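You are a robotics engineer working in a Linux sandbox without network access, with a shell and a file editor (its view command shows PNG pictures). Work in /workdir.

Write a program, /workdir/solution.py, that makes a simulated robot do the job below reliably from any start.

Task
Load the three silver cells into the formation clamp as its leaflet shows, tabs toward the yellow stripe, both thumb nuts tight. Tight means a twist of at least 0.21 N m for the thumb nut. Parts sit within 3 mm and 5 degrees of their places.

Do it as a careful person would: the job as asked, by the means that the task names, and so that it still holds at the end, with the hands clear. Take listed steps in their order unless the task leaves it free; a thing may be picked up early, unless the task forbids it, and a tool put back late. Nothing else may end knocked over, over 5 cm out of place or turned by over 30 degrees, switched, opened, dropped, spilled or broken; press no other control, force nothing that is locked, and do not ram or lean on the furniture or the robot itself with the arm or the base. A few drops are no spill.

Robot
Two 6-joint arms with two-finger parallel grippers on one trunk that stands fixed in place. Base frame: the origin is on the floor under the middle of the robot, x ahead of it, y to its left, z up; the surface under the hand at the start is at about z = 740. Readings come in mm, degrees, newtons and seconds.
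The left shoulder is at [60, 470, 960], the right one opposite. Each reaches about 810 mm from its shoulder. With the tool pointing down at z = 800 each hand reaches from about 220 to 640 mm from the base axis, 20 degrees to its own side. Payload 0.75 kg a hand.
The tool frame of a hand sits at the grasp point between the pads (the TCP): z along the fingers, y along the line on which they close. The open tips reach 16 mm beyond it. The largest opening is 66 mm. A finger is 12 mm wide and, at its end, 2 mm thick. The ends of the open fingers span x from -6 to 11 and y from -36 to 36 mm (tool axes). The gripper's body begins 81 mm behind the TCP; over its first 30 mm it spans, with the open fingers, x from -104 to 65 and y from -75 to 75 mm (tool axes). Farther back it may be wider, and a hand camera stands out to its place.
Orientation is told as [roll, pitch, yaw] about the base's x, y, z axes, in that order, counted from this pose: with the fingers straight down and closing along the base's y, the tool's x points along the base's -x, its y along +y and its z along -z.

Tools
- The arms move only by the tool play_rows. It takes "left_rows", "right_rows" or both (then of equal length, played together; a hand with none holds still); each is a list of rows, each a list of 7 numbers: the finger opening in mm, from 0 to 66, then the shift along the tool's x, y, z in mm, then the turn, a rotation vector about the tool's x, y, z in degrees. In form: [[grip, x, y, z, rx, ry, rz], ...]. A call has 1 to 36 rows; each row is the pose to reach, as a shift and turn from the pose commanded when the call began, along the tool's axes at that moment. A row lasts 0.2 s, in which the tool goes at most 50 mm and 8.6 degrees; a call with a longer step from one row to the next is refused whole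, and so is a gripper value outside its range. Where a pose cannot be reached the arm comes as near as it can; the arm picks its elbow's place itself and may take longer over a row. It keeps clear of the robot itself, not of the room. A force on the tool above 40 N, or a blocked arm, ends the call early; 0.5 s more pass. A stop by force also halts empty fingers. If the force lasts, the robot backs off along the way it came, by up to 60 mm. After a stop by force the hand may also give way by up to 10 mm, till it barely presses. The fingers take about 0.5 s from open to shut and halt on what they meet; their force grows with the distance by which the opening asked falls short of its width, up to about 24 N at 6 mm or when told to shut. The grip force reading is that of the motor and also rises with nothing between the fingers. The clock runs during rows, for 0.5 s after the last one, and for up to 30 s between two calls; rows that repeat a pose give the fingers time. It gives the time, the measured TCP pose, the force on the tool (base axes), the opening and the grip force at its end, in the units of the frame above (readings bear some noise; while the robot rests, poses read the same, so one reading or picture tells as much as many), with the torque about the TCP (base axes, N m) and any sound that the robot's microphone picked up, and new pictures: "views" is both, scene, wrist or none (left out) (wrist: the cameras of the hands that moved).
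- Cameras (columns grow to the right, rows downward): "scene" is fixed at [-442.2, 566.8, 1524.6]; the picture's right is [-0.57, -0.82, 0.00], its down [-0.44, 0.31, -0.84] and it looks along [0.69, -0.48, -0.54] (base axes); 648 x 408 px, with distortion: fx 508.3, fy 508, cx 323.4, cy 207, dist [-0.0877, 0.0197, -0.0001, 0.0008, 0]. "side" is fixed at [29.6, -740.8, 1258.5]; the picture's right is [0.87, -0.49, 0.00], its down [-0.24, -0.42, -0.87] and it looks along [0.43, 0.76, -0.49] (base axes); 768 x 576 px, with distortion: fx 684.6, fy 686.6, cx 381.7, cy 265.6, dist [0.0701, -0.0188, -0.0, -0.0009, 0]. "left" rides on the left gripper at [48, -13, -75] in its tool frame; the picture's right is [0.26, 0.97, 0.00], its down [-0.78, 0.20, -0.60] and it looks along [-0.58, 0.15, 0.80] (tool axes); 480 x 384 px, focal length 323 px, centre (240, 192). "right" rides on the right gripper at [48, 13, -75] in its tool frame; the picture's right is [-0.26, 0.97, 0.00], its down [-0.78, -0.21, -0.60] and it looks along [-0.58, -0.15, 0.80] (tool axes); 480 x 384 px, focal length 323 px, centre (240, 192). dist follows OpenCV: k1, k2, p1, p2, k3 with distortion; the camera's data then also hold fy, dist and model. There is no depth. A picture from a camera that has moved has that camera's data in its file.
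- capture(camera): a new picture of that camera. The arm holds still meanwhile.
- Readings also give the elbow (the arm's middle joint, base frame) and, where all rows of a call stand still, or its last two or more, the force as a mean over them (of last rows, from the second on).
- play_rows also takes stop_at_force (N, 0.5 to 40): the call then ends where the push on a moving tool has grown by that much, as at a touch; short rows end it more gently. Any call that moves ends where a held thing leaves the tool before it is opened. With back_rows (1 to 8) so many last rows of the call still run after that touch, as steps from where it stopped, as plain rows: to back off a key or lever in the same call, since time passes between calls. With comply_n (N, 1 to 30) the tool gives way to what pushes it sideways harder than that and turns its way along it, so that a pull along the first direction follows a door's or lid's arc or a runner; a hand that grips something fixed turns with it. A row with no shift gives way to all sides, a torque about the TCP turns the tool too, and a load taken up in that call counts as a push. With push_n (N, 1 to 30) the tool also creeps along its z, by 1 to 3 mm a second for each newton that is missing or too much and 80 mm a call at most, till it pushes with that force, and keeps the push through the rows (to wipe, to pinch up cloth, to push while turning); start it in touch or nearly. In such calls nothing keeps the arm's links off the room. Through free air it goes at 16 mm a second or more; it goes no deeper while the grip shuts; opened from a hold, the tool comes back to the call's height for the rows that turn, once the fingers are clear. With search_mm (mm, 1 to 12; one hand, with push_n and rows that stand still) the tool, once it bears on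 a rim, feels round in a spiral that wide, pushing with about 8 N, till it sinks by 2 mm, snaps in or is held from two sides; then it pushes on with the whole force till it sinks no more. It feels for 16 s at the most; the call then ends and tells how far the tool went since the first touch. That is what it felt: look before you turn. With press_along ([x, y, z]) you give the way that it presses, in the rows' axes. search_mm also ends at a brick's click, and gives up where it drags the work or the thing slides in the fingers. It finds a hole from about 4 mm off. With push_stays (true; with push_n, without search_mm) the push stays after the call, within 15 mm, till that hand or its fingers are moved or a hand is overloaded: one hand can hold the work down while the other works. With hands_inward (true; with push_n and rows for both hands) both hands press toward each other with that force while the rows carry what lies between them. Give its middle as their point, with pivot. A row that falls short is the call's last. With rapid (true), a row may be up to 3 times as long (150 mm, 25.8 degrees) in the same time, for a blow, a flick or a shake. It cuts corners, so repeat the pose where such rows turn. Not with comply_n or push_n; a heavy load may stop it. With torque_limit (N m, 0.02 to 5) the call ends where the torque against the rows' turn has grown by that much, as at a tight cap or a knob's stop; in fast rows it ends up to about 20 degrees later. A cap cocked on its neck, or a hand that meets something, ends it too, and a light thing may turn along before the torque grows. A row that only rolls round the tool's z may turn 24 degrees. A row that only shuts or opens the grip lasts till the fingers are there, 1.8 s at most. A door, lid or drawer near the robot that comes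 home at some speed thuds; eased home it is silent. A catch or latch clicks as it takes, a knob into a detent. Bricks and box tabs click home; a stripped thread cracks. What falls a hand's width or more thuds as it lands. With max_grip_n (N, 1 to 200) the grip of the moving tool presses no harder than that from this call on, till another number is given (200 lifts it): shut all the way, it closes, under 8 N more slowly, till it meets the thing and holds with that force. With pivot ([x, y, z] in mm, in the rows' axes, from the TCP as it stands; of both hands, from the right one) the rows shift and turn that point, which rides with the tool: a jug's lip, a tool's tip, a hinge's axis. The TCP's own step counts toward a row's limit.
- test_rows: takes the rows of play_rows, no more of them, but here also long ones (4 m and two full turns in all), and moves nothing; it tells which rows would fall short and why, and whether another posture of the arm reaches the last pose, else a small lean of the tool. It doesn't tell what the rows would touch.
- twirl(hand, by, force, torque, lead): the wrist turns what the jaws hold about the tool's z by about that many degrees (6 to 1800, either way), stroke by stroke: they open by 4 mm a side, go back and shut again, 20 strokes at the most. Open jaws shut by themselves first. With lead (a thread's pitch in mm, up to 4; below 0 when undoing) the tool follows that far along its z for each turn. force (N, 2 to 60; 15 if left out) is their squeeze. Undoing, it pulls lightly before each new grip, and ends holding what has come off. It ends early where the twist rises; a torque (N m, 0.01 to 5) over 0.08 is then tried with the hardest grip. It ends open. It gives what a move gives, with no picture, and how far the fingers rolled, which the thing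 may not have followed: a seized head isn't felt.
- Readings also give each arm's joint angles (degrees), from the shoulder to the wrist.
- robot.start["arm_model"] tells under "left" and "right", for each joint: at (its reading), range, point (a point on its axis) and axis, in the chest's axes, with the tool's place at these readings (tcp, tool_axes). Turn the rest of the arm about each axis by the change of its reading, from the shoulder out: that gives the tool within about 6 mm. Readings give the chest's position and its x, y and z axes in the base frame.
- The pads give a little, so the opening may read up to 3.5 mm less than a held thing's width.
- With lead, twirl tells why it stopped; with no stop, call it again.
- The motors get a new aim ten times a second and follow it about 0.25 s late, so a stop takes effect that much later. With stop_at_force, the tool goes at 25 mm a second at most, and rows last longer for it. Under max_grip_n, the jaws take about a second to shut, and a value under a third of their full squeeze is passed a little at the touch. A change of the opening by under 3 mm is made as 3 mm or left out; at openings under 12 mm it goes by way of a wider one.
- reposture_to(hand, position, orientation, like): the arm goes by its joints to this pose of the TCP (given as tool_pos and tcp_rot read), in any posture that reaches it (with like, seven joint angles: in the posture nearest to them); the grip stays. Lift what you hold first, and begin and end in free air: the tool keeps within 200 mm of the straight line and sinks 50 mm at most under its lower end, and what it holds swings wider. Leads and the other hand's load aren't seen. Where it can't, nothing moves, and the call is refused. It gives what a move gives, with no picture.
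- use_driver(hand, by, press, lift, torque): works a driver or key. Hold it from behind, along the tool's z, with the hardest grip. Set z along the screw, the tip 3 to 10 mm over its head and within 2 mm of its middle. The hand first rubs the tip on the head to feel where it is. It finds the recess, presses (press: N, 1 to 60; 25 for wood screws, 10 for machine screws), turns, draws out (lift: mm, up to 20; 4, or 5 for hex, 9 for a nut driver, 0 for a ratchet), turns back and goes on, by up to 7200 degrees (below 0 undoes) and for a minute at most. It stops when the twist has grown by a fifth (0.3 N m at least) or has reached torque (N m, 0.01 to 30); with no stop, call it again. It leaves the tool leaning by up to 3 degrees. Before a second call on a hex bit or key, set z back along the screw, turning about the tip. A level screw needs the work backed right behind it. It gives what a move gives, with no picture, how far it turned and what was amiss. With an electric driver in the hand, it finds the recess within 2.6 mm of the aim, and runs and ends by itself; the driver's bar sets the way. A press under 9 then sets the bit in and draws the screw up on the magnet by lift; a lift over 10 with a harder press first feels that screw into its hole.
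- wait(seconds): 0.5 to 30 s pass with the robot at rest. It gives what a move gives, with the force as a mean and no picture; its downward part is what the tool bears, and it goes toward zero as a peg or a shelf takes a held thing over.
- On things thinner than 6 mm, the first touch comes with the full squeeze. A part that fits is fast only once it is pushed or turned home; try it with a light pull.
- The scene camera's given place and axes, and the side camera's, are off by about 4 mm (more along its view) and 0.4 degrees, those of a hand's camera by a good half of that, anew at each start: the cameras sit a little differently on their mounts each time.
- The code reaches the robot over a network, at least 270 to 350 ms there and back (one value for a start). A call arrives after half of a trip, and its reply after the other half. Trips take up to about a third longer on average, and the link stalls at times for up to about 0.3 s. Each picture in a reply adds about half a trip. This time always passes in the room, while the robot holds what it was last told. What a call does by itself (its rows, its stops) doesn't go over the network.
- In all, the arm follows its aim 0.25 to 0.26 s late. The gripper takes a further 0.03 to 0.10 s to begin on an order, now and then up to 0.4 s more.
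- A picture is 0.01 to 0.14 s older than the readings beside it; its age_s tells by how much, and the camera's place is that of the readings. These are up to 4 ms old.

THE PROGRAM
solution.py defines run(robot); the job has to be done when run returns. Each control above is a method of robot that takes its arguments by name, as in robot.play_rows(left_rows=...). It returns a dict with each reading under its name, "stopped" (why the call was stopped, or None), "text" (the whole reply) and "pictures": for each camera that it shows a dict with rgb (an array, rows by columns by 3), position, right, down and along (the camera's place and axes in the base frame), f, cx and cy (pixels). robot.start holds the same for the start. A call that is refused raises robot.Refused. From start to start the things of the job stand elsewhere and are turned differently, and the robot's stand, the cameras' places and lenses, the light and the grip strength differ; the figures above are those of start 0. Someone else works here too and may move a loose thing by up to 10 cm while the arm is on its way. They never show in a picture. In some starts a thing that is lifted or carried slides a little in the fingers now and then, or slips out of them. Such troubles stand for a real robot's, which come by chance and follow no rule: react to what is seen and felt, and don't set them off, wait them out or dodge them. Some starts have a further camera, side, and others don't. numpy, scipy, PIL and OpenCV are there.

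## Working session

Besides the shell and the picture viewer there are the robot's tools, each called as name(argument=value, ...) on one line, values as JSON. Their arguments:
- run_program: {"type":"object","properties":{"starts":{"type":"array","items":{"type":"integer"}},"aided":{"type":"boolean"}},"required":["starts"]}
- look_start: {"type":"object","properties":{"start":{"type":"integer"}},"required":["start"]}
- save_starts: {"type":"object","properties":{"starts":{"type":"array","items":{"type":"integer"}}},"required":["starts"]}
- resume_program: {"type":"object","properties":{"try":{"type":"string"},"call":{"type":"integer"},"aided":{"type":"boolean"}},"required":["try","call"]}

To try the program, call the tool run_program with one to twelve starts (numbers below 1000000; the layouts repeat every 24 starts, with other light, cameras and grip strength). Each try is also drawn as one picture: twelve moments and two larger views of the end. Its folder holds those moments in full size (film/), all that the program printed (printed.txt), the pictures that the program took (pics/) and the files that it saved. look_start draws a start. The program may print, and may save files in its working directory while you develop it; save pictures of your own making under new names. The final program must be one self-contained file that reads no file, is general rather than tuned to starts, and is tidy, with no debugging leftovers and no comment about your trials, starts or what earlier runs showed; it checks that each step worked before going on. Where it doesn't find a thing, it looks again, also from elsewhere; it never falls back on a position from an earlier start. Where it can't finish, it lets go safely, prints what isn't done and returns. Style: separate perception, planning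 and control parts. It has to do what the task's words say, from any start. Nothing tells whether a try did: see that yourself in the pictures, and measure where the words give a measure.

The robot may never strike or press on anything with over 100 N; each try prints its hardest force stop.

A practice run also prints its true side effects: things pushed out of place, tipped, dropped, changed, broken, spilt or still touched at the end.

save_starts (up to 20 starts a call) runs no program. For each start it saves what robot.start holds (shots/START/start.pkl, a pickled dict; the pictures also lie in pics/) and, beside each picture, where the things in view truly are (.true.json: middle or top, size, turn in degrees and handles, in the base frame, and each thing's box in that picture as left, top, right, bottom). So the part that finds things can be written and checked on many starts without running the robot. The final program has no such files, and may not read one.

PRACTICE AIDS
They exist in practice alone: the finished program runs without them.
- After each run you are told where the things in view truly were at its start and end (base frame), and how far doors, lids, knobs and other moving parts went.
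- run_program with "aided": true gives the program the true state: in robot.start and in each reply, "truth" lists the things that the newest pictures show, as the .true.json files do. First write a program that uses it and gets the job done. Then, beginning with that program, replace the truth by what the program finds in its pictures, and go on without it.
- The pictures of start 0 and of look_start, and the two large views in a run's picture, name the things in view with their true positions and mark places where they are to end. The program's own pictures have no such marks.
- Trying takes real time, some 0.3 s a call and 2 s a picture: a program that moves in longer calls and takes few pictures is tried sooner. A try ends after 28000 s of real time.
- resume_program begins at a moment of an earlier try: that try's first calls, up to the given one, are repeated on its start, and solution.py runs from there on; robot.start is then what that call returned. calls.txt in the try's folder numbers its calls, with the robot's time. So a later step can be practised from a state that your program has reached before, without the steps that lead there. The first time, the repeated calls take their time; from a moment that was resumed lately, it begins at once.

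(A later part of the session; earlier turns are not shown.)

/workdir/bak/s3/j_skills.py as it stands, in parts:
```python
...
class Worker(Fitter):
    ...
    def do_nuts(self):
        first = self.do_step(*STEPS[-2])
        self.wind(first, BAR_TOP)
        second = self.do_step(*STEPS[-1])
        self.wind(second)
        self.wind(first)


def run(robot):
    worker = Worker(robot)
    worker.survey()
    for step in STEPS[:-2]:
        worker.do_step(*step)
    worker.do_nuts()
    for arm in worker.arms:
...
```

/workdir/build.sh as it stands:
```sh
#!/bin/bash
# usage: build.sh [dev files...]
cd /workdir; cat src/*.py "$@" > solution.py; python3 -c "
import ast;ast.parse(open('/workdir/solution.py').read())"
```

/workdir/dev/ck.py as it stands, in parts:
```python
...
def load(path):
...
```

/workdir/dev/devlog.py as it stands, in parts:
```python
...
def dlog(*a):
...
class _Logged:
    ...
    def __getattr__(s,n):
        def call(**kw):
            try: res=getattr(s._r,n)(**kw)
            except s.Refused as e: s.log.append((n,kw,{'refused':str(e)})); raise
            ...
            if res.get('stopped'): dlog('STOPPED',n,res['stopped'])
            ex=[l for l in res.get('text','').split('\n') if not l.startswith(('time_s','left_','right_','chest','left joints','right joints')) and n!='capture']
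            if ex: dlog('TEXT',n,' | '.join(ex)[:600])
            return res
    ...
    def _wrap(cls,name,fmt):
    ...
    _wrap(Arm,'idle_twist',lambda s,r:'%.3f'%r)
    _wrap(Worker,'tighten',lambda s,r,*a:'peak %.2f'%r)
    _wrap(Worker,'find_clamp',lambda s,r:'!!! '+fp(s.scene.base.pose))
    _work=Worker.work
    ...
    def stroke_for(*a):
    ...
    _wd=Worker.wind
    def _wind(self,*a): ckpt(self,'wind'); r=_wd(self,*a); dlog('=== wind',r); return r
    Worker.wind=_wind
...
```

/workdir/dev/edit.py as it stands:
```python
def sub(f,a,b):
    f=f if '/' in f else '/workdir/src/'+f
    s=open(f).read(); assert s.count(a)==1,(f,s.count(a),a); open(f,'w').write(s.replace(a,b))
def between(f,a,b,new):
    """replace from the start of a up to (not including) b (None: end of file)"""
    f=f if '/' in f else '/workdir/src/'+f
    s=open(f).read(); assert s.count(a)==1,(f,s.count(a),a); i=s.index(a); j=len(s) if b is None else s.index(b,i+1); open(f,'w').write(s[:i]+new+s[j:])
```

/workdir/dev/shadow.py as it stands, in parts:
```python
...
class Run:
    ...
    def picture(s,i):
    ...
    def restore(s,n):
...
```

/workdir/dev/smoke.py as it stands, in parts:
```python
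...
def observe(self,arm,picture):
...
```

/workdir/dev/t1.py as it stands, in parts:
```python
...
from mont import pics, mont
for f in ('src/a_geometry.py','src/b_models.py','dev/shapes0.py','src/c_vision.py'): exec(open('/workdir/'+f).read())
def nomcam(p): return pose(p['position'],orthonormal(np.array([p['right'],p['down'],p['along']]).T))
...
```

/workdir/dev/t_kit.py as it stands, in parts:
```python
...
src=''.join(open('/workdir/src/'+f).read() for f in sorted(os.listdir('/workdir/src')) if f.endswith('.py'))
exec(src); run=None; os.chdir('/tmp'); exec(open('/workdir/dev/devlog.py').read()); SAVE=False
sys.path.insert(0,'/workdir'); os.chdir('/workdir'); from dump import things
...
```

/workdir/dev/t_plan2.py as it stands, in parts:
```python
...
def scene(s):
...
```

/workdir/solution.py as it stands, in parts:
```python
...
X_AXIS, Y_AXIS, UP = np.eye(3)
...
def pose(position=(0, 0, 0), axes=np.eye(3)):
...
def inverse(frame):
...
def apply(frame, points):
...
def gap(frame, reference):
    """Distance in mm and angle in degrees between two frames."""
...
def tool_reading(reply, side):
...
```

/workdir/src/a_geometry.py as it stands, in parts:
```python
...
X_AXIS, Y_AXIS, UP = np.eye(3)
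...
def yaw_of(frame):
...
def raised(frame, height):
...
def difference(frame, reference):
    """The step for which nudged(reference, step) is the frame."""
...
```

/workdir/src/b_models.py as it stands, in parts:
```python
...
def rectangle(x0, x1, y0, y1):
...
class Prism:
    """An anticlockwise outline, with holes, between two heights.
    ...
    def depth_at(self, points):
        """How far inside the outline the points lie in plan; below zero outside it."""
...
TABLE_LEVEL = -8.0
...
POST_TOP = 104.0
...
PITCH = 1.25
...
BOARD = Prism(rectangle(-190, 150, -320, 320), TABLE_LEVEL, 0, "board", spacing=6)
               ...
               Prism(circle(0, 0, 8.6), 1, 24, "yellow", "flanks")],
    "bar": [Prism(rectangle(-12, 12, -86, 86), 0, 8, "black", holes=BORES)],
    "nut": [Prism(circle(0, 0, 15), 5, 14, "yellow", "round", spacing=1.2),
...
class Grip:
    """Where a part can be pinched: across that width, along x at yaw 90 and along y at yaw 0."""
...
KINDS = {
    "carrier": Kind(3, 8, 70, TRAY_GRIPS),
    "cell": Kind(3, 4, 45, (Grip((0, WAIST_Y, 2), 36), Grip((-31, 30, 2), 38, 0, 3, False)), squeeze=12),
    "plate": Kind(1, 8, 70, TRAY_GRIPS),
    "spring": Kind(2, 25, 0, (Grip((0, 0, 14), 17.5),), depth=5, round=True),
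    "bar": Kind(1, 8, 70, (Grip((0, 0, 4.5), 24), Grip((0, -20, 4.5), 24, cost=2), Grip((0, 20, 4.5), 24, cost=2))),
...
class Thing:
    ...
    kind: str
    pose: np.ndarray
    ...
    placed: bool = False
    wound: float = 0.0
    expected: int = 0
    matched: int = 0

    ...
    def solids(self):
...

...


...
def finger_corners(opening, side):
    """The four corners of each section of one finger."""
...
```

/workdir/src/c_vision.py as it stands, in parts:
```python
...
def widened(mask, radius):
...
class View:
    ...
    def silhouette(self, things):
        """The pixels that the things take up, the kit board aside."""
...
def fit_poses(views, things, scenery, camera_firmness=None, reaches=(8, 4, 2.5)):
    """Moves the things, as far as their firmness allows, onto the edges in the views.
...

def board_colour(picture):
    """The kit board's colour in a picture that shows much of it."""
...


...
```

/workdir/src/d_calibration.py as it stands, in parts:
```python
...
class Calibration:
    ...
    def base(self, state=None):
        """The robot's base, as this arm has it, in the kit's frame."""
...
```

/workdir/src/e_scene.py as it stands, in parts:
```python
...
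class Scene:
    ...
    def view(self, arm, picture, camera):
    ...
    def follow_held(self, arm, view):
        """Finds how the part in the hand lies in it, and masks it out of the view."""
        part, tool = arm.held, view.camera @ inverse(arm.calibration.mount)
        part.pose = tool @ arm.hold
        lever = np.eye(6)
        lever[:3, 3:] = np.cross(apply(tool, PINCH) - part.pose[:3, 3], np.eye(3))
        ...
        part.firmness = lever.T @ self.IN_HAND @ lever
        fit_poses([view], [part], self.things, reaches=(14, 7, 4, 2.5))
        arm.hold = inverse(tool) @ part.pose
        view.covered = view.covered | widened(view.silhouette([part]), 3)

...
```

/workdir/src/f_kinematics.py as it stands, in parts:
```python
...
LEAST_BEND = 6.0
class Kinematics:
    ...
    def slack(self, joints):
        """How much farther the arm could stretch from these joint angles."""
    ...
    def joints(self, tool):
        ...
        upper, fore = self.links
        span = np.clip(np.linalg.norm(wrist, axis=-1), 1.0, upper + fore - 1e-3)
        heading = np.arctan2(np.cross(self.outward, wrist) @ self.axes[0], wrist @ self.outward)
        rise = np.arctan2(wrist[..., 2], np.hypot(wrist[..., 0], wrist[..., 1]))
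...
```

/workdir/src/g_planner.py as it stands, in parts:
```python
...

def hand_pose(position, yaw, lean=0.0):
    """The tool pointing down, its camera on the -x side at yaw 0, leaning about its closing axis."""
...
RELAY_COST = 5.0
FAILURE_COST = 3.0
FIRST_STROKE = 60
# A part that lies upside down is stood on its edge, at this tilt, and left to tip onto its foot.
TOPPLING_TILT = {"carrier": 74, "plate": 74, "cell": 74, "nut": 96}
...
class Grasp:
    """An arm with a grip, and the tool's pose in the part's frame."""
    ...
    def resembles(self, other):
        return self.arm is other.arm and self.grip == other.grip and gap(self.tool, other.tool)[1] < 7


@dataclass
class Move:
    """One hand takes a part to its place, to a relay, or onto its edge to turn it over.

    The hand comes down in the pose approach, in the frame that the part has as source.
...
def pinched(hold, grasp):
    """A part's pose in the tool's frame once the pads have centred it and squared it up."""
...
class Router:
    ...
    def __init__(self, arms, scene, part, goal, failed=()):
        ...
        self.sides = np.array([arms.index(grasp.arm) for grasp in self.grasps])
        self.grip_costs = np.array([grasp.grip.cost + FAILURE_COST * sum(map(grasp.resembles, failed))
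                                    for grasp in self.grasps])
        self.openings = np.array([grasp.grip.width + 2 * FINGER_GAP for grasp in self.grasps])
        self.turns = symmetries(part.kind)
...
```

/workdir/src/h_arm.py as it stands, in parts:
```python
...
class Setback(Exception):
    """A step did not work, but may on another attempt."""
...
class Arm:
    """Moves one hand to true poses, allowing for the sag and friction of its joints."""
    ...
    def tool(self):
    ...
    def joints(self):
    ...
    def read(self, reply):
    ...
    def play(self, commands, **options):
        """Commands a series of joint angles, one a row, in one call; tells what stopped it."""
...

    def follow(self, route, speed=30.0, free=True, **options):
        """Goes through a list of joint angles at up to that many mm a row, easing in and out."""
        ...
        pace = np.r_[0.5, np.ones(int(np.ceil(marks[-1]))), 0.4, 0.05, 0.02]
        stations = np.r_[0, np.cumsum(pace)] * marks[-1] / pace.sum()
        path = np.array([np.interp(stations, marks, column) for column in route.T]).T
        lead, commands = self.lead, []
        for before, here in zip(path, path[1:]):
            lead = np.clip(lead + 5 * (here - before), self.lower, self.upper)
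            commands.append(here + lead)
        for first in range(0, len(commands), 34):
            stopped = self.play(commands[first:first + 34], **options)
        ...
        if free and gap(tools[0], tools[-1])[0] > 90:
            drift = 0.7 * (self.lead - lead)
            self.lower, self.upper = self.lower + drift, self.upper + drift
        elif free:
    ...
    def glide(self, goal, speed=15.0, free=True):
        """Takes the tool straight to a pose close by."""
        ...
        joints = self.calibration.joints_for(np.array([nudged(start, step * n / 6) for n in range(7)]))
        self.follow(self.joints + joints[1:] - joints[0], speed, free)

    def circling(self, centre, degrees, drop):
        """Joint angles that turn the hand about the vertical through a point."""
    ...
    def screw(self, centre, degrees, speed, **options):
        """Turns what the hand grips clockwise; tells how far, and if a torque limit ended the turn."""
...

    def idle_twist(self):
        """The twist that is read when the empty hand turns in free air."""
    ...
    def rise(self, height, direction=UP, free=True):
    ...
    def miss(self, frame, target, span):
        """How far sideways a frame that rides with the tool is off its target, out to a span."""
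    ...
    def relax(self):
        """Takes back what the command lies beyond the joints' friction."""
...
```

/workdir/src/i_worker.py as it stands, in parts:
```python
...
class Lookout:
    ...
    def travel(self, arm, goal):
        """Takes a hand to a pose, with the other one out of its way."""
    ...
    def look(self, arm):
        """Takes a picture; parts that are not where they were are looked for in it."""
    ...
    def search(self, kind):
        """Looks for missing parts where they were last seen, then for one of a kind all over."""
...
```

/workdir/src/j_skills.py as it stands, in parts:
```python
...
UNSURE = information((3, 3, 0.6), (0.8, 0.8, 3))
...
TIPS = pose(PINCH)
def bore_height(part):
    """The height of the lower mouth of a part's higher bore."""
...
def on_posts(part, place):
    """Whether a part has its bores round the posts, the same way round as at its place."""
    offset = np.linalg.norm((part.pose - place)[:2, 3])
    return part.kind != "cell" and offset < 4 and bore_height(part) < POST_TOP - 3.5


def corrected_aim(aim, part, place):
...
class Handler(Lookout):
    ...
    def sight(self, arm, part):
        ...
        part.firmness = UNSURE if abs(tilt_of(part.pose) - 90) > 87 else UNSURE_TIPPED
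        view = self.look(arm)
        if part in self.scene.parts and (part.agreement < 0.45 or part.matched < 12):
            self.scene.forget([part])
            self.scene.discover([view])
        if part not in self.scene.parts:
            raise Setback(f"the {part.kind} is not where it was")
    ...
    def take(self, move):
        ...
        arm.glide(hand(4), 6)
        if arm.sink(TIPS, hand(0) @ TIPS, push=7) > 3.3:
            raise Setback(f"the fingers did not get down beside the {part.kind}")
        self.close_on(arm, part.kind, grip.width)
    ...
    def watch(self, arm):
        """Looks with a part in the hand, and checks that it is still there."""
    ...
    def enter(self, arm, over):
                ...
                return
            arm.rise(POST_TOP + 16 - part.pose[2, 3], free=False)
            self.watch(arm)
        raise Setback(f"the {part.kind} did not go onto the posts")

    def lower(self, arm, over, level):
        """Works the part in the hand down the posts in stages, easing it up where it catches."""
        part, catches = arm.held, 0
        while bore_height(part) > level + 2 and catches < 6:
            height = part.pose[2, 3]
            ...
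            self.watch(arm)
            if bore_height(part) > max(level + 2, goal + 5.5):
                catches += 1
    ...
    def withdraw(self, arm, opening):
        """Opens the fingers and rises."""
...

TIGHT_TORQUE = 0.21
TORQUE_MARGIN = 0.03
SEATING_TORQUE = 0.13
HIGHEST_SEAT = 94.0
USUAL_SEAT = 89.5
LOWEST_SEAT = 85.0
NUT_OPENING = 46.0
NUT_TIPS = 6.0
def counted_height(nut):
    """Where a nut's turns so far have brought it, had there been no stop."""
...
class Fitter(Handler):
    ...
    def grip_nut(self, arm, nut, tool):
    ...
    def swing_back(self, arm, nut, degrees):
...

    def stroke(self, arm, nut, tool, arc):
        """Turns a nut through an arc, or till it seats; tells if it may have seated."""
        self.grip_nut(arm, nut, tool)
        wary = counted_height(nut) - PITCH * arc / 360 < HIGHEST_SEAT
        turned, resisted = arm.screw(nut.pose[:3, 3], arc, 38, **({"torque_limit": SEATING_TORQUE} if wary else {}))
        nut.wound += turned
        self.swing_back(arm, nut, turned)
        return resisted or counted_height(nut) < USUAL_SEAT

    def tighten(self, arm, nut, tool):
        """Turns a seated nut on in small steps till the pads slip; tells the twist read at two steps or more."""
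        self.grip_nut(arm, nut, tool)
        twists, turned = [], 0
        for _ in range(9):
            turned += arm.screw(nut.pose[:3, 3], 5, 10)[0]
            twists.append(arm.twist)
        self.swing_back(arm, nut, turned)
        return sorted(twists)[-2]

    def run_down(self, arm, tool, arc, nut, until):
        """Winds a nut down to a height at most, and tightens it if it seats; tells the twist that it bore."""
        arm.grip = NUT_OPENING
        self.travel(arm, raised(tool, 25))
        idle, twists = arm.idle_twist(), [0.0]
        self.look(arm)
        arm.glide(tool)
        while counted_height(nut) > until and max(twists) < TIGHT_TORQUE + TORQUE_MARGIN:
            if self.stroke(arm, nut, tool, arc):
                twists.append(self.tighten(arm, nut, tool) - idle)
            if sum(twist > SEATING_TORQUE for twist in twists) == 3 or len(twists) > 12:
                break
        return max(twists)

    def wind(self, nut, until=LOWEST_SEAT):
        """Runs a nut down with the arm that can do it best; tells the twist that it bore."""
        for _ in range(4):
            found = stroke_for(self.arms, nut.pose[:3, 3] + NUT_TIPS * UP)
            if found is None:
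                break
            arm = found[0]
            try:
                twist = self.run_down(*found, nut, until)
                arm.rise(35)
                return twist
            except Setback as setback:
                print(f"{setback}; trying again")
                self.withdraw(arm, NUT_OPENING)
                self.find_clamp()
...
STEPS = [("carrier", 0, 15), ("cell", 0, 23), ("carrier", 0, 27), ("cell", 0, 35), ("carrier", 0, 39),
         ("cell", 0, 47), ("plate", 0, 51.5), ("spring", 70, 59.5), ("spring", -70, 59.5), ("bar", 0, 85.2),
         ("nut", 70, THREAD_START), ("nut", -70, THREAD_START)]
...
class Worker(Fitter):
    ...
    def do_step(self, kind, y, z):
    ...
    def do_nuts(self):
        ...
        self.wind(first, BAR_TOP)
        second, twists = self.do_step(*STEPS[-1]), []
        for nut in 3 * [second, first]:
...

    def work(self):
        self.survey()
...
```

```bash
cd /workdir; python3 - <<'E'
import sys; sys.path.insert(0,'dev')
from edit import *
# --- models
sub('b_models.py','"bar": [Prism(rectangle(-12, 12, -86, 86)','"bar": [Prism(rectangle(-11.88, 11.88, -86, 86)')
sub('b_models.py','''    wound: float = 0.0
''','''    wound: float = 0.0
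    twist: float = 0.0
''')
# --- vision
sub('c_vision.py','''def board_colour(picture):''','''def fit_part(view, part, scenery, reaches):
    """Fits one part; a bar that agrees poorly also from guesses along its length, which only its ends tell."""
    start, fits = part.pose, []
    for shift in (0, -7, 7, -14, 14, -21, 21):
        part.pose = start @ pose(shift * Y_AXIS)
        fit_poses([view], [part], scenery, reaches=reaches)
        fits.append((part.matched - (4 if shift else 0), part.matched, part.expected, part.pose))
        if part.kind != "bar" or part.agreement > 0.9:
            break
    _, part.matched, part.expected, part.pose = max(fits, key=lambda fit: fit[0])


def board_colour(picture):''')
sub('e_scene.py','''        fit_poses([view], [part], self.things, reaches=(14, 7, 4, 2.5))
''','''        if part.solids[0].paint == "black":
            view.covered = view.covered | widened(view.silhouette([self.board]), 5)
        fit_part(view, part, self.things, (14, 7, 4, 2.5))
''')
sub('e_scene.py','''"""Finds how the part in the hand lies in it, and masks it out of the view."""''','''"""Finds how the part in the hand lies in it, and masks it out of the view.

        The black rests on the kit board would pass for edges of a black part.
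        """''')
# --- kinematics
sub('f_kinematics.py','''        span = np.clip(np.linalg.norm(wrist, axis=-1), 1.0, upper + fore - 1e-3)
''','''        span = np.clip(np.linalg.norm(wrist, axis=-1), 1.0, (upper + fore) * np.cos(np.radians(LEAST_BEND / 2)))
''')
# --- planner
sub('g_planner.py','''def hand_pose(position''','''def ground_gap(tool, opening):
    """How far the lowest finger tip is above the kit board or the table."""
    corners = apply(tool, np.vstack([finger_corners(opening, side)[-1] for side in (-1, 1)]))
    return (corners[:, 2] - np.where(BOARD.depth_at(corners) > 0, 0, TABLE_LEVEL)).min()


def hand_pose(position''')
sub('g_planner.py','''FAILURE_COST = 3.0
''','''FAILURE_COST = 3.0
BLINDNESS_COST = 4.0
''')
sub('g_planner.py','''        return self.arm is other.arm and self.grip == other.grip and gap(self.tool, other.tool)[1] < 7
''','''        return self.arm is other.arm and self.grip == other.grip and gap(self.tool, other.tool)[1] < 7

    def shows_an_end(self):
        """Whether the hand's camera sees an end of a bar that is held so."""
        ends = apply(inverse(self.tool @ self.arm.calibration.mount), [(0, -86, 8), (0, 86, 8)])
        return (np.abs(ends[:, :2]) < (0.7, 0.55) * ends[:, 2:]).all(1).any()
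''')
sub('g_planner.py','''sum(map(grasp.resembles, failed))
''','''sum(map(grasp.resembles, failed))
                                    + BLINDNESS_COST * (part.kind == "bar" and not grasp.shows_an_end())
''')
# --- arm
sub('h_arm.py','''    def follow(self, route, speed''','''    def commands_for(self, path):
        """The commands that take the joints along a path, against their friction."""
        lead, commands = self.lead, []
        for before, here in zip([self.joints, *path], path):
            lead = np.clip(lead + 5 * (here - before), self.lower, self.upper)
            commands.append(here + lead)
        return np.array(commands)

    def follow(self, route, speed''')
sub('h_arm.py','''        stations = np.r_[0, np.cumsum(pace)] * marks[-1] / pace.sum()
        path = np.array([np.interp(stations, marks, column) for column in route.T]).T
        lead, commands = self.lead, []
        for before, here in zip(path, path[1:]):
            lead = np.clip(lead + 5 * (here - before), self.lower, self.upper)
            commands.append(here + lead)
''','''        stations = np.cumsum(pace) * marks[-1] / pace.sum()
        commands = self.commands_for(np.array([np.interp(stations, marks, column) for column in route.T]).T)
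''')
sub('h_arm.py','''            drift = 0.7 * (self.lead - lead)
''','''            drift = 0.7 * (route[-1] - self.joints)
''')
sub('h_arm.py','''        self.follow(self.joints + joints[1:] - joints[0], speed, free)
''','''        if self.kinematics.slack(joints[-1]) < 1:
            raise Setback(f"the {self.side} arm does not reach so far")
        self.follow(self.joints + joints[1:] - joints[0], speed, free)
''')
sub('h_arm.py','''    def idle_twist(self):''','''    def wring(self, centre, enough):
        """Turns what the hand grips on in small steps, though the pads slip; tells the greatest twist read."""
        twists = []
        for commands in self.commands_for(self.circling(centre, -48, 0)).reshape(-1, 2, 6):
            self.play(commands)
            twists.append(self.twist)
            if twists[-1] > enough:
                break
        return max(twists)

    def idle_twist(self):''')
E
cat dev/t_basemove.py | head -20; python3 dev/t_basemove.py runs/033_start47 runs/033_start40 runs/033_start38| cut -c1-400; python3 - <<'E'
import pickle,numpy as np,re,sys
sys.path.insert(0,'/workdir')
import solution as S
for s in (36,38,39,42,44,45,47):
    log=pickle.load(open(f'/workdir/runs/033_start{s}/calls.pkl','rb'))
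    out=[]
    for m in re.finditer(r'\[(\d+)/.*idle_twist',open(f'/workdir/runs/033_start{s}/log.txt').read()):
        n=int(m[1]); side='left' if 'left_rows' in log[n][1] else 'right'
        out.append(side[0]+str(np.round([-np.dot(log[i][2][side+'_wrist_torque'],S.tool_reading(log[i][2],side)[:3,2]) for i in range(n-3,n+1)],2)))
    print(s,*out[:5])
E
```

```text
import re,sys
for r in sys.argv[1:]:
    last=None; ctx=''; out=[]
    for l in open('runs/%s/log.txt'%r):
        if '=== ' in l: ctx=l.split('=== ')[1][:12].strip()
        if 'stroke_for' in l: ctx='wind'+l.split("'")[1][0]
        m=re.search(r'bas\(([-\d.]+) ([-\d.]+) [-\d.]+ y([-\d.]+)',l) or re.search(r'find_clamp !!! \(([-\d.]+) ([-\d.]+) [-\d.]+ y([-\d.]+)',l)
        if m:
            p=[float(x) for x in m.groups()]
            if last is None: last=p
            if max(abs(p[0]-last[0]),abs(p[1]-last[1]),1.3*abs(p[2]-last[2]))>1.8: out.append('%s@%s%s'%(ctx,l[1:].split('/')[0],p)); last=p
    print(r[-2:],' '.join(out))
36 r[ 0.11  0.12  0.14 -0.12] r[ 0.11  0.08  0.11 -0.11] r[ 0.12  0.12  0.11 -0.15] r[ 0.12  0.09  0.1  -0.13]
38 l[ 0.13  0.14  0.11 -0.11] r[ 0.13  0.1   0.1  -0.13] l[ 0.13  0.13  0.15 -0.15] r[ 0.07  0.05  0.13 -0.06] r[ 0.1   0.11  0.13 -0.12]
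39 r[ 0.11  0.1   0.14 -0.11] r[ 0.11  0.11  0.09 -0.09] r[ 0.14  0.1   0.14 -0.16] r[ 0.13  0.11  0.12 -0.14]
42 l[ 0.11  0.1   0.12 -0.12] r[ 0.12  0.06  0.09 -0.09] l[ 0.13  0.13  0.09 -0.11] r[ 0.12  0.11  0.13 -0.1 ]
44 r[ 0.13  0.15  0.11 -0.12] r[ 0.11  0.13  0.14 -0.11] r[ 0.18  0.11  0.14 -0.11] r[ 0.13  0.13  0.08 -0.11] r[ 0.1   0.16  0.13 -0.12]
45 l[ 0.16  0.14  0.11 -0.13] r[ 0.09  0.13  0.12 -0.1 ] l[ 0.1   0.11  0.16 -0.09] r[ 0.13  0.12  0.16 -0.1 ] r[ 0.12  0.12  0.13 -0.14]
47 r[ 0.09  0.11  0.06 -0.05] r[ 0.11  0.11  0.09 -0.06] r[ 0.11  0.15  0.11 -0.03] r[ 0.08  0.13  0.12 -0.06]Traceback (most recent call last):
  File "/workdir/dev/t_basemove.py", line 4, in <module>
    for l in open('runs/%s/log.txt'%r):
             ~~~~^^^^^^^^^^^^^^^^^^^^^
FileNotFoundError: [Errno 2] No such file or directory: 'runs/runs/033_start47/log.txt'
```

```bash
cd /workdir; python3 - <<'E'
import sys; sys.path.insert(0,'dev')
from edit import *
f='j_skills.py'
sub(f,'''    offset = np.linalg.norm((part.pose - place)[:2, 3])
    return part.kind != "cell" and offset < 4 and bore_height(part) < POST_TOP - 3.5
''','''    offset = np.linalg.norm((part.pose - place)[:2, 3])
    depth = 2 if part.kind == "nut" and offset < 2 else 3.5
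    return part.kind != "cell" and offset < 4.5 and bore_height(part) < POST_TOP - depth
''')
sub(f,'''        view = self.look(arm)
        if part in self.scene.parts and (part''','''        view = self.look(arm)
        if part.kind == "bar":
            part.firmness = UNSURE
            fit_part(view, part, self.scene.things, (10, 5, 2.5))
        if part in self.scene.parts and (part''')
sub(f,'''push=7) > 3.3:
''','''push=7) > 3.3 and ground_gap(arm.tool, arm.opening) > 2.3:
''')
sub(f,'''            arm.rise(POST_TOP + 16 - part.pose[2, 3], free=False)
            self.watch(arm)
''','''            arm.rise(POST_TOP + 16 - part.pose[2, 3], free=False)
            self.watch(arm)
            if KINDS[part.kind].round and part.pose[2, 3] < POST_TOP - 0.5:
                return arm.relax()
''')
sub(f,'''        while bore_height(part) > level + 2 and catches < 6:''','''        while bore_height(part) > level + 2.5 and catches < 6:''')
sub(f,'''            if bore_height(part) > max(level + 2, goal + 5.5):''','''            if bore_height(part) > goal + 5.5:''')
between(f,'TIGHT_TORQUE = 0.21','HIGHEST_SEAT','''TIGHT_TORQUE = 0.21
TORQUE_MARGIN = 0.04
AMPLE_TORQUE = 0.31
SEATING_TORQUE = 0.13
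''')
between(f,'    def stroke(self, arm, nut, tool, arc):','    def wind(self','''    def stroke(self, arm, nut, tool, arc):
        """Turns a nut through an arc, by parts where it may seat; tells if it may have seated."""
        self.grip_nut(arm, nut, tool)
        wary = counted_height(nut) - PITCH * arc / 360 < HIGHEST_SEAT
        parts, options = (int(np.ceil(arc / 80)), {"torque_limit": SEATING_TORQUE}) if wary else (1, {})
        wound = nut.wound
        for _ in range(parts):
            turned, resisted = arm.screw(nut.pose[:3, 3], arc / parts, 38, **options)
            nut.wound += turned
            resisted |= wary and arm.miss(TIPS, nut.pose, 0) > 4.5
            if resisted:
                break
        self.swing_back(arm, nut, nut.wound - wound)
        return resisted or counted_height(nut) < USUAL_SEAT

    def tighten(self, arm, nut, tool, idle):
        """Turns a seated nut on till it bears an ample twist, or the pads have slipped over a rib."""
        self.grip_nut(arm, nut, tool)
        before = arm.tool
        nut.twist = arm.wring(nut.pose[:3, 3], idle + AMPLE_TORQUE) - idle
        self.swing_back(arm, nut, -yaw_of(arm.tool[:3, :3] @ before[:3, :3].T))

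    def run_down(self, arm, tool, arc, nut, until):
        """Winds a nut down to a height at most, and tightens it if it seats."""
        arm.grip = NUT_OPENING
        self.travel(arm, raised(tool, 25))
        idle, tightenings = arm.idle_twist(), 0
        self.look(arm)
        arm.glide(tool)
        while counted_height(nut) > until and tightenings < 12:
            if nut.twist > SEATING_TORQUE or self.stroke(arm, nut, tool, arc):
                self.tighten(arm, nut, tool, idle)
                tightenings += 3 if nut.twist > SEATING_TORQUE else 1
                if nut.twist > TIGHT_TORQUE + TORQUE_MARGIN:
                    break

''')
between(f,'    def wind(self','            except Setback as setback:\n                print(f"{setback}; trying again")\n                self.withdraw(arm, NUT','''    def wind(self, nut, until=LOWEST_SEAT):
        """Runs a nut down with the arm that can do it best."""
        for _ in range(4):
            found = stroke_for(self.arms, nut.pose[:3, 3] + NUT_TIPS * UP)
            if found is None:
                break
            arm = found[0]
            try:
                self.run_down(*found, nut, until)
                return arm.rise(35)
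''')
between(f,'        second, twists = self.do_step(*STEPS[-1]), []','    def work(self)','''        second = self.do_step(*STEPS[-1])
        self.wind(second)
        self.wind(first)
        for nut in 2 * [second, first]:
            wound = nut.wound
            self.wind(nut)
            if nut.wound - wound < 90 and min(first.twist, second.twist) >= TIGHT_TORQUE:
                return
        raise Setback(f"the nuts bore {first.twist:.2f} and {second.twist:.2f} N m")

''')
sub('/workdir/dev/devlog.py','''    _wrap(Worker,'tighten',lambda s,r,*a:'peak %.2f'%r)
''','''    _wrap(Worker,'tighten',lambda s,r,arm,nut,*a:'net %.2f'%nut.twist)
    _wr=Arm.wring
    def _wring(self,c,e):
        n=len(ROBOT.log); t0=(self.tool@TIPS)[:3,3]; r=_wr(self,c,e)
        dlog('wring',[round(-float(np.dot(x[2][self.side+'_wrist_torque'],self.reading[:3,2])),2) for x in ROBOT.log[n:]],'open',[x[2][self.side+'_gripper_width'] for x in ROBOT.log[n:]],'tips',(t0-c).round(1).tolist(),((self.tool@TIPS)[:3,3]-c).round(1).tolist()); return r
    Arm.wring=_wring
''')
sub('/workdir/dev/devlog.py',"dlog('=== wind',r)","dlog('=== wind',a[0].twist)")
sub('/workdir/dev/devlog.py',"if not l.startswith(('time_s',","if not l.startswith(('stops so far','time_s',")
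E
./build.sh; python3 dev/t_basemove.py 033_start47 033_start40 033_start38 033_start36 033_start37 033_start39 033_start42 033_start46| cut -c1-400; cat dev/smoke.py | head -60
```

```text
47 windr@745[-0.9, -0.9, -2.1] windr@769[-2.2, -1.5, -3.8] windr@814[-4.1, -2.4, -2.8] windr@855[-5.7, -3.3, -4.2]
40 
38 nut right gr@524[1.6, 0.7, 1.6]
36 windr@572[-1.6, -1.2, -0.2] windr@743[-0.6, 0.7, -0.4]
37 windr@755[1.5, 0.3, -1.8]
39 
42 windr@866[-1.7, -0.8, -1.0]
46 
"""Runs the control code (devlog build) against an ideal kinematic robot with perception stubbed, to catch slips of the pen."""
import sys,os,time,shutil; sys.path.insert(0,'/workdir/dev')
os.makedirs('/tmp/smoke%s'%sys.argv[1],exist_ok=True); os.chdir('/tmp/smoke%s'%sys.argv[1])
from t_plan2 import *
w,V=scene(sys.argv[1]); rng=np.random.default_rng(int(sys.argv[2]) if len(sys.argv)>2 else 0); P_FAIL=float(sys.argv[3]) if len(sys.argv)>3 else 0
class Replay:
    class Refused(Exception): pass
    def __init__(s):
        s.start=dict(w.arms[0].reply); s.start['pictures']={}; s.t=0; s.state=dict(s.start); s.n=0
        for a in w.arms:
            for k in ('_tool_pos','_tcp_rot'): s.state[a.side+k]=a.reply[a.side+k]
    def capture(s,camera): s.t+=.6; return {'pictures':{camera:{'rgb':None}}}
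    def play_rows(s,**kw):
        side='left' if 'left_rows' in kw else 'right'; a=[x for x in w.arms if x.side==side][0]; rows=np.array(kw[side+'_rows']); assert 1<=len(rows)<=36
        d=np.diff(np.vstack([np.zeros(7),rows]),axis=0); k=3 if kw.get('rapid') else 1
        R=Rotation.from_rotvec(np.radians(np.vstack([np.zeros(3),rows[:,4:]]))); dr=np.degrees((R[:-1].inv()*R[1:]).magnitude())
        if np.linalg.norm(d[:,1:4],axis=1).max()>50*k or dr.max()>8.6*k: print('  long row',dr.max().round(1),np.linalg.norm(d[:,1:4],axis=1).max().round(),kw.keys())
        s.t+=.2*len(rows)+.85
        T=a.kinematics.tool(a.command)@pose(rows[-1,1:4],rotation(np.radians(rows[-1,4:]))); q=a.kinematics.joints(T); lead=np.clip(q-a.joints,a.SAG-a.PLAY/2,a.SAG+a.PLAY/2)
        T=a.kinematics.tool(q-lead); st=s.state=dict(s.state); st[side+'_tool_pos']=T[:3,3].tolist(); st[side+'_tcp_rot']=Rotation.from_matrix(T[:3,:3]@FINGERS_DOWN.T).as_euler('xyz',degrees=True).tolist()
        g=rows[-1,0]; st[side+'_gripper_width']=g if g>0 else WIDTH[0]-.5; st['stopped']=None; st['text']=''; st['time_s']=s.t
        nuts=[p for p in w.scene.parts if p.kind=='nut' and np.linalg.norm(p.pose[:3,3]-apply(a.tool,PINCH))<25]
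        seated=g==0 and nuts and counted_height(nuts[0])<90
        st[side+'_wrist_torque']=(-(0.45 if seated else 0.1)*T[:3,2]).tolist()
        if seated and kw.get('torque_limit'): st['stopped']='torque'; st[side+'_tool_pos']=a.reply[side+'_tool_pos']; st[side+'_tcp_rot']=a.reply[side+'_tcp_rot']
        elif rng.random()<P_FAIL: st['stopped']='the held thing left the tool' if a.held and rng.random()<.5 else 'force'
        return st
WIDTH=[0]; _c=Handler.close_on
def close_on(self,arm,kind,width): WIDTH[0]=width; _c(self,arm,kind,width)
Handler.close_on=close_on
def observe(self,arm,picture):
    for t in self.things: t.expected=t.matched=100
    arm.read(arm.reply); return V[0]
Scene.observe=observe; LOST=[]; _f=Scene.forget
def forget(self,parts): _f(self,parts); LOST.extend(parts)
def discover(self,views):
    while LOST:
        p=LOST.pop(); sp=free_spots(p.kind,self.relief(),np.eye(4)); sp=sp[sp[:,0,3]<60]; p.pose=sp[rng.integers(len(sp))]; self.parts.append(p)
Scene.forget=forget; Scene.discover=discover; Scene.find_clamp=lambda s,v:None; Scene.follow_held=None
Lookout.survey=lambda s:None
R=Replay(); S.Worker=Worker
def _init(self,robot):
    self.__dict__=w.__dict__; self.robot=robot
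    for a in self.arms: a.robot=robot; a.reset_command()
Worker.__init__=_init
t=time.time(); S.run(R); print('sim %.0f s, real %.0f s'%(R.t,time.time()-t))
```

```bash
cd /workdir; ls runs/033_start41/film; python3 -c "
import cv2; im=cv2.imread('runs/033_start41/film.png'); print(im.shape)"; python3 dev/t_basemove.py 033_start41 033_start44 033_start45 | cut -c1-700; tail -3 runs/033_start41/calls.txt
```

```text
00_0s.png
01_50s.png
02_148s.png
03_242s.png
04_389s.png
05_604s.png
06_982s.png
07_1212s.png
08_1503s.png
09_1852s.png
10_2278s.png
11_2706s.png
(1000, 1280, 3)
41 spring right@390[0.8, -1.8, -0.2] bar right gr@607[2.4, -0.4, 2.6] bar right gr@609[3.3, -1.0, 4.1] bar right gr@613[5.2, -0.4, 4.3] nut left gri@686[7.1, -0.9, 5.1]
44 nut right gr@558[-1.6, -1.4, -1.4] nut right gr@564[-2.8, -2.0, -3.1] nut right gr@579[-4.7, -2.7, -4.2] windr@630[-6.2, -3.5, -5.6] windr@682[-8.1, -4.4, -6.7] windr@731[-9.4, -6.3, -6.7]
45 windr@904[-2.6, -0.8, -3.3] windr@923[-4.3, -2.8, -4.3]
1220 2698.7 s play_rows
1221 2700.9 s play_rows
1222 2705.8 s play_rows
```

View /workdir/runs/033_start41/film.png

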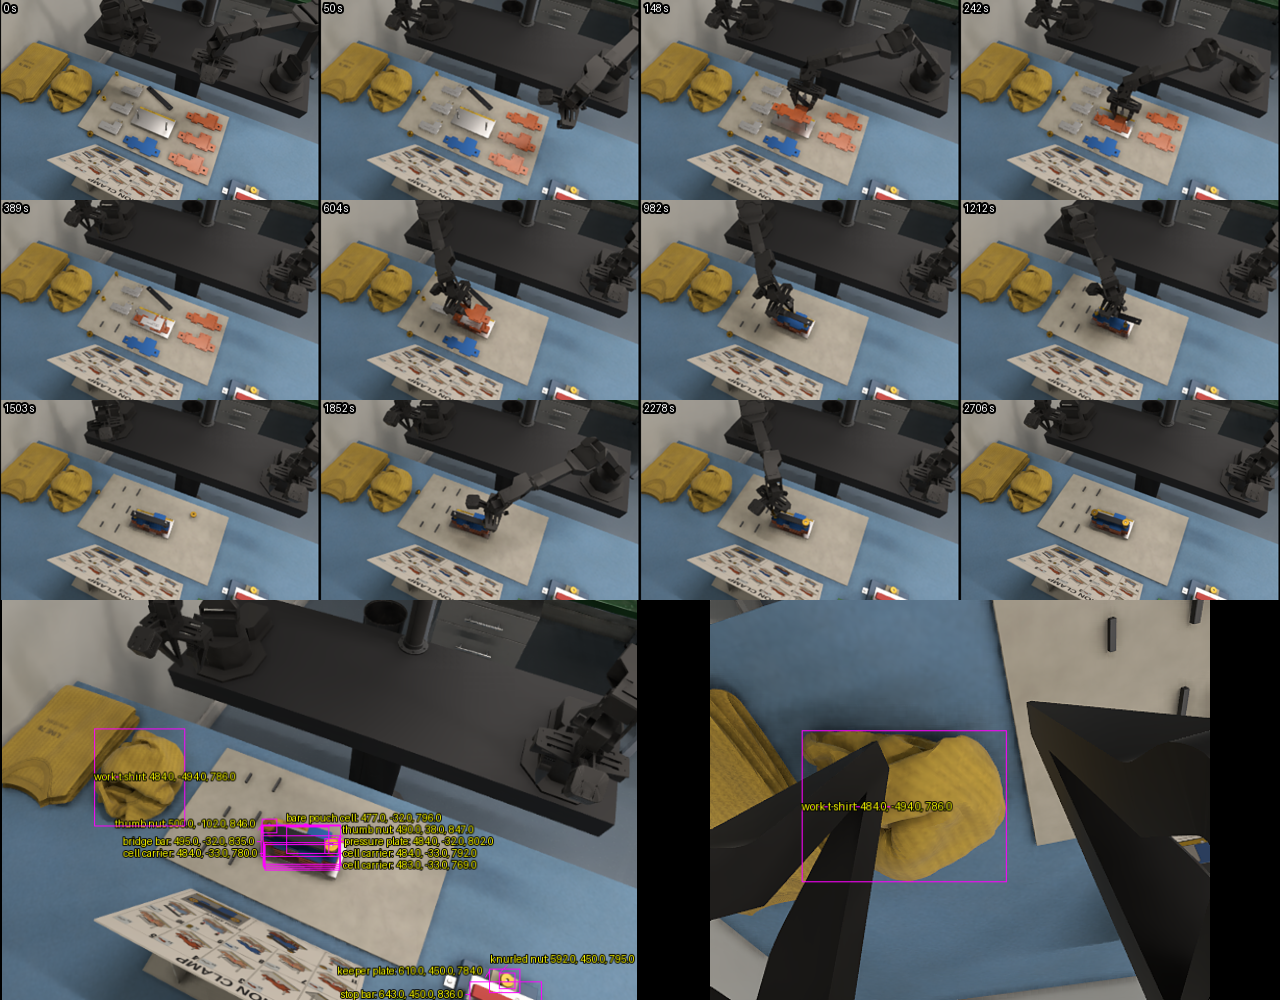

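```bash
cd /workdir; ./build.sh; cat > dev/t_barfix.py <<'E'
import sys,re; sys.path.insert(0,'/workdir/dev')
from shadow import *
for s in sys.argv[1:]:
    R=Run('033_start'+s); L=open(R.dir+'/log.txt').read()
    m=re.search(r'\[(\d+)/[^\n]*plan === bar (\w+) grip\(0, (-?\d+), 4.5\)[^\n]*final True',L); n=int(m[1])
    cks=[int(f[-8:-4]) for f in glob.glob(R.dir+'/ck_*.bin')]; n0=max(c for c in cks if c<=n)
    if n0!=n: print(s,'relay'); continue
    w=R.restore(n); arm=[a for a in w.arms if a.side==m[2]][0]; bar=[p for p in w.scene.parts if p.kind=='bar'][0]; out=[]; held=False
    for i in range(n+1,n+36):
        nm,kw,res=R.log[i]
        if nm=='capture':
            side,p=R.picture(i)
            if side!=arm.side: break
            if not held: bar.firmness=UNSURE
            h=arm.hold; v=w.scene.observe(arm,p)
            if not held: bar.firmness=UNSURE; fit_part(v,bar,w.scene.things,(10,5,2.5)); out.append('S(%.1f %.1f %.1f %d/%d)'%(*bar.pose[:3,3],bar.matched,bar.expected))
            else:
                d=difference(arm.hold,h); e=bar.pose[:3,3]-w.scene.base.pose[:3,3]*(1,1,0)
                out.append('H[%.1f %.1f|%d%%]'%(d[0],d[2],100*bar.agreement)+('(%.1f %.1f %.1f)'%tuple(e) if 80<e[2]<106 else ''))
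        else:
            for a in w.arms:
                if a.side+'_rows' in kw:
                    a.read(res); g=kw[a.side+'_rows'][-1][0]
                    if a is arm and g==0 and not held:
                        held=True; y=float(m[3]); T=inverse(bar.pose)@arm.tool
                        gr=Grasp(arm,Grip((0,y,4.5),24),hand_pose((0,0,0),90 if T[0,1]<0 else 270))
                        arm.held,arm.hold=bar,pinched(inverse(arm.tool)@bar.pose,gr)
                    elif a is arm and g>0 and held: break
            else: continue
            break
    print(s,' '.join(out))
E
python3 dev/t_barfix.py 36 37 38 40 41 42 44 45 46 47 39
```

```text
36 S(-145.3 19.4 -0.3 75/104) S(-145.2 19.6 -0.2 77/100) H[-0.6 0.3|77%] H[-0.1 -0.1|79%] H[-0.1 0.0|80%] H[0.0 -0.1|80%](-0.9 19.2 95.8) H[-0.2 -0.1|77%](-0.8 19.3 87.5)
37 S(-115.5 29.1 0.1 109/119) S(-115.3 28.9 0.4 110/119) H[-0.1 0.9|86%] H[-0.7 0.3|100%] H[0.0 -0.0|92%] H[-0.3 0.3|97%](-0.5 0.0 93.8) H[-1.0 -0.2|94%](0.0 -0.5 87.7) H[1.0 -0.2|83%]
38 S(-129.5 28.2 -0.5 60/69) S(-129.4 27.6 -0.3 88/101) H[-1.0 0.7|89%] H[-1.5 -0.5|100%] H[-0.0 0.2|92%] H[-0.7 -1.1|96%](-0.5 -1.7 96.0) H[-1.4 -0.0|97%](0.7 -3.0 88.3) H[3.2 0.1|90%](0.6 -0.0 93.9) H[-3.3 -0.5|96%](0.8 -2.9 89.8) H[1.2 0.7|98%](0.3 -2.0 93.2)
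40 S(-145.5 0.5 -0.2 93/129) S(-145.3 0.0 0.3 71/103) H[-0.1 0.5|79%] H[-0.0 0.7|93%] H[0.0 -0.1|90%] H[-1.6 -0.0|93%](-0.5 -1.0 96.3) H[0.3 0.3|95%](0.5 0.1 87.3)
41 S(-153.4 -37.1 -0.3 4/77) S(-151.4 -35.5 -0.3 2/71) H[0.3 -0.3|6%] H[-1.1 -1.0|4%] H[0.0 -0.0|1%] H[-0.1 -0.0|5%](10.1 4.1 104.4) H[-0.3 -0.5|5%] H[0.2 0.5|7%] H[-0.1 -0.1|5%](3.2 2.7 104.8) H[-0.2 0.2|6%] H[-0.5 0.1|8%] H[0.2 0.0|6%](6.6 3.7 104.1) H[2.5 0.2|11%]
42 S(-198.6 -8.0 -3.0 95/113) S(-198.4 -7.9 -2.2 105/121) H[0.1 0.7|90%] H[-0.2 -0.9|87%] H[0.5 0.1|89%] H[0.2 0.1|88%](0.9 5.5 104.9) H[-0.1 1.5|87%] H[-0.1 0.1|88%] H[0.0 -0.1|93%](-0.4 -1.5 98.6) H[-0.4 -0.0|94%](-0.1 -0.4 83.7)
44 S(-131.8 -28.0 -0.4 80/92) S(-131.1 -29.3 -0.3 93/117) H[0.1 0.3|88%] H[1.3 -0.2|91%] H[0.1 0.0|91%] H[-0.7 -0.1|93%](-1.2 -0.3 96.5) H[0.5 0.1|96%](-0.5 -0.7 85.0)
45 S(-145.5 -0.2 -0.3 23/127) S(-143.7 15.6 -0.4 23/104) H[13.5 8.1|17%] H[22.0 1.3|51%] H[-20.8 1.2|62%] H[-18.9 -11.4|62%](-0.4 11.5 97.2) H[-9.5 -5.6|97%](2.9 1.9 87.7) H[-0.1 -0.4|100%](4.6 1.8 88.2) H[-0.1 0.2|100%](2.3 2.0 87.7)
46 S(-145.3 -0.5 -0.2 98/106) S(-145.4 -0.8 0.1 111/121) H[-0.8 0.6|90%] H[0.1 -0.1|91%] H[-0.1 -0.0|91%] H[-1.6 0.1|96%](-0.4 1.2 96.3) H[1.0 0.2|100%](-0.6 -0.5 85.7)
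47 S(-145.3 -0.3 0.0 110/118) S(-145.4 -0.4 0.2 111/120) H[-0.4 0.0|88%] H[0.1 0.0|91%] H[-0.0 -0.0|90%] H[-0.1 0.0|98%](-1.1 -0.1 95.0) H[-0.3 -0.1|91%](-0.4 -0.9 88.1) H[0.1 -0.1|96%](-0.4 -1.0 85.0)
39 S(-144.4 30.7 -0.5 55/62) S(-144.3 31.0 -0.5 57/65) H[-2.1 0.9|91%] H[-0.7 0.1|90%] H[0.7 -0.1|91%] H[0.2 -0.0|91%](0.2 1.0 100.1) H[-0.2 0.1|100%](0.2 0.7 86.0)
```

```bash
cd /workdir; sleep 100; ./build.sh dev/devlog.py; timeout 400 python3 dev/smoke.py 25 2>&1 | tail -5; grep -E "wring|tighten|=== wind" /tmp/smoke25/log.txt | cut -c1-200 | head
```

```text
the cell did not go into its pocket; trying again
the cell did not go into its pocket; trying again
Done: the three cells are loaded and both thumb nuts are tight.
cpu 26
sim 1818 s, real 23 s
[630/186 t1271] === wind 0.0
[745/210 t1565] wring [0.45] open [29.5] tips [1.0, 0.1, 7.7] [1.0, -0.0, 7.7]
[747/210 t1569] tighten net 0.35 (5 calls)
[748/210 t1571] === wind 0.3500000000000002
[858/228 t1781] wring [0.45] open [29.5] tips [0.3, -0.4, 5.4] [0.3, -0.7, 5.4]
[860/228 t1784] tighten net 0.35 (5 calls)
[861/228 t1786] === wind 0.35000000000000026
[871/230 t1803] wring [0.45] open [29.5] tips [-0.0, -0.7, 7.2] [0.1, -1.0, 7.2]
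[873/230 t1807] tighten net 0.35 (5 calls)
[874/230 t1809] === wind 0.3500000000000002
```

```bash
cd /workdir && ls && ls bak runs | tail -60 && cat build.sh && wc -l src/*.py && cp -r src bak/s7
```

```text
bak
build.sh
cache
dev
dump.py
fine.txt
log.txt
pics
runs
shots
solution.py
src
start0
007_start11
008_start11
009_start11
010_start11
011_start11
012_start0
012_start11
013_start0
013_start11
013_start19
013_start22
013_start3
013_start9
014_start11
014_start12
015_start11
015_start12
016_start11
017_start11
018_start11
019_start11
020_start11
021_start1
021_start11
021_start12
021_start7
022_start12
023_start12
024_start12
025_start12
026_start12
027_start12
028_start12
029_start12
030_start12
031_start24
031_start25
031_start26
031_start27
031_start28
031_start29
031_start30
031_start31
031_start32
031_start33
031_start34
031_start35
032_start12
033_start36
033_start37
033_start38
033_start39
033_start40
033_start41
033_start42
033_start43
033_start44
033_start45
033_start46
033_start47
#!/bin/bash
# usage: build.sh [dev files...]
cd /workdir; cat src/*.py "$@" > solution.py; python3 -c "
import ast;ast.parse(open('/workdir/solution.py').read())"
   111 src/a_geometry.py
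   309 src/b_models.py
   289 src/c_vision.py
   165 src/c_xsearch.py
    81 src/d_calibration.py
   154 src/e_scene.py
    74 src/f_kinematics.py
   392 src/g_planner.py
   278 src/h_arm.py
   113 src/i_worker.py
   460 src/j_skills.py
  2426 total
```

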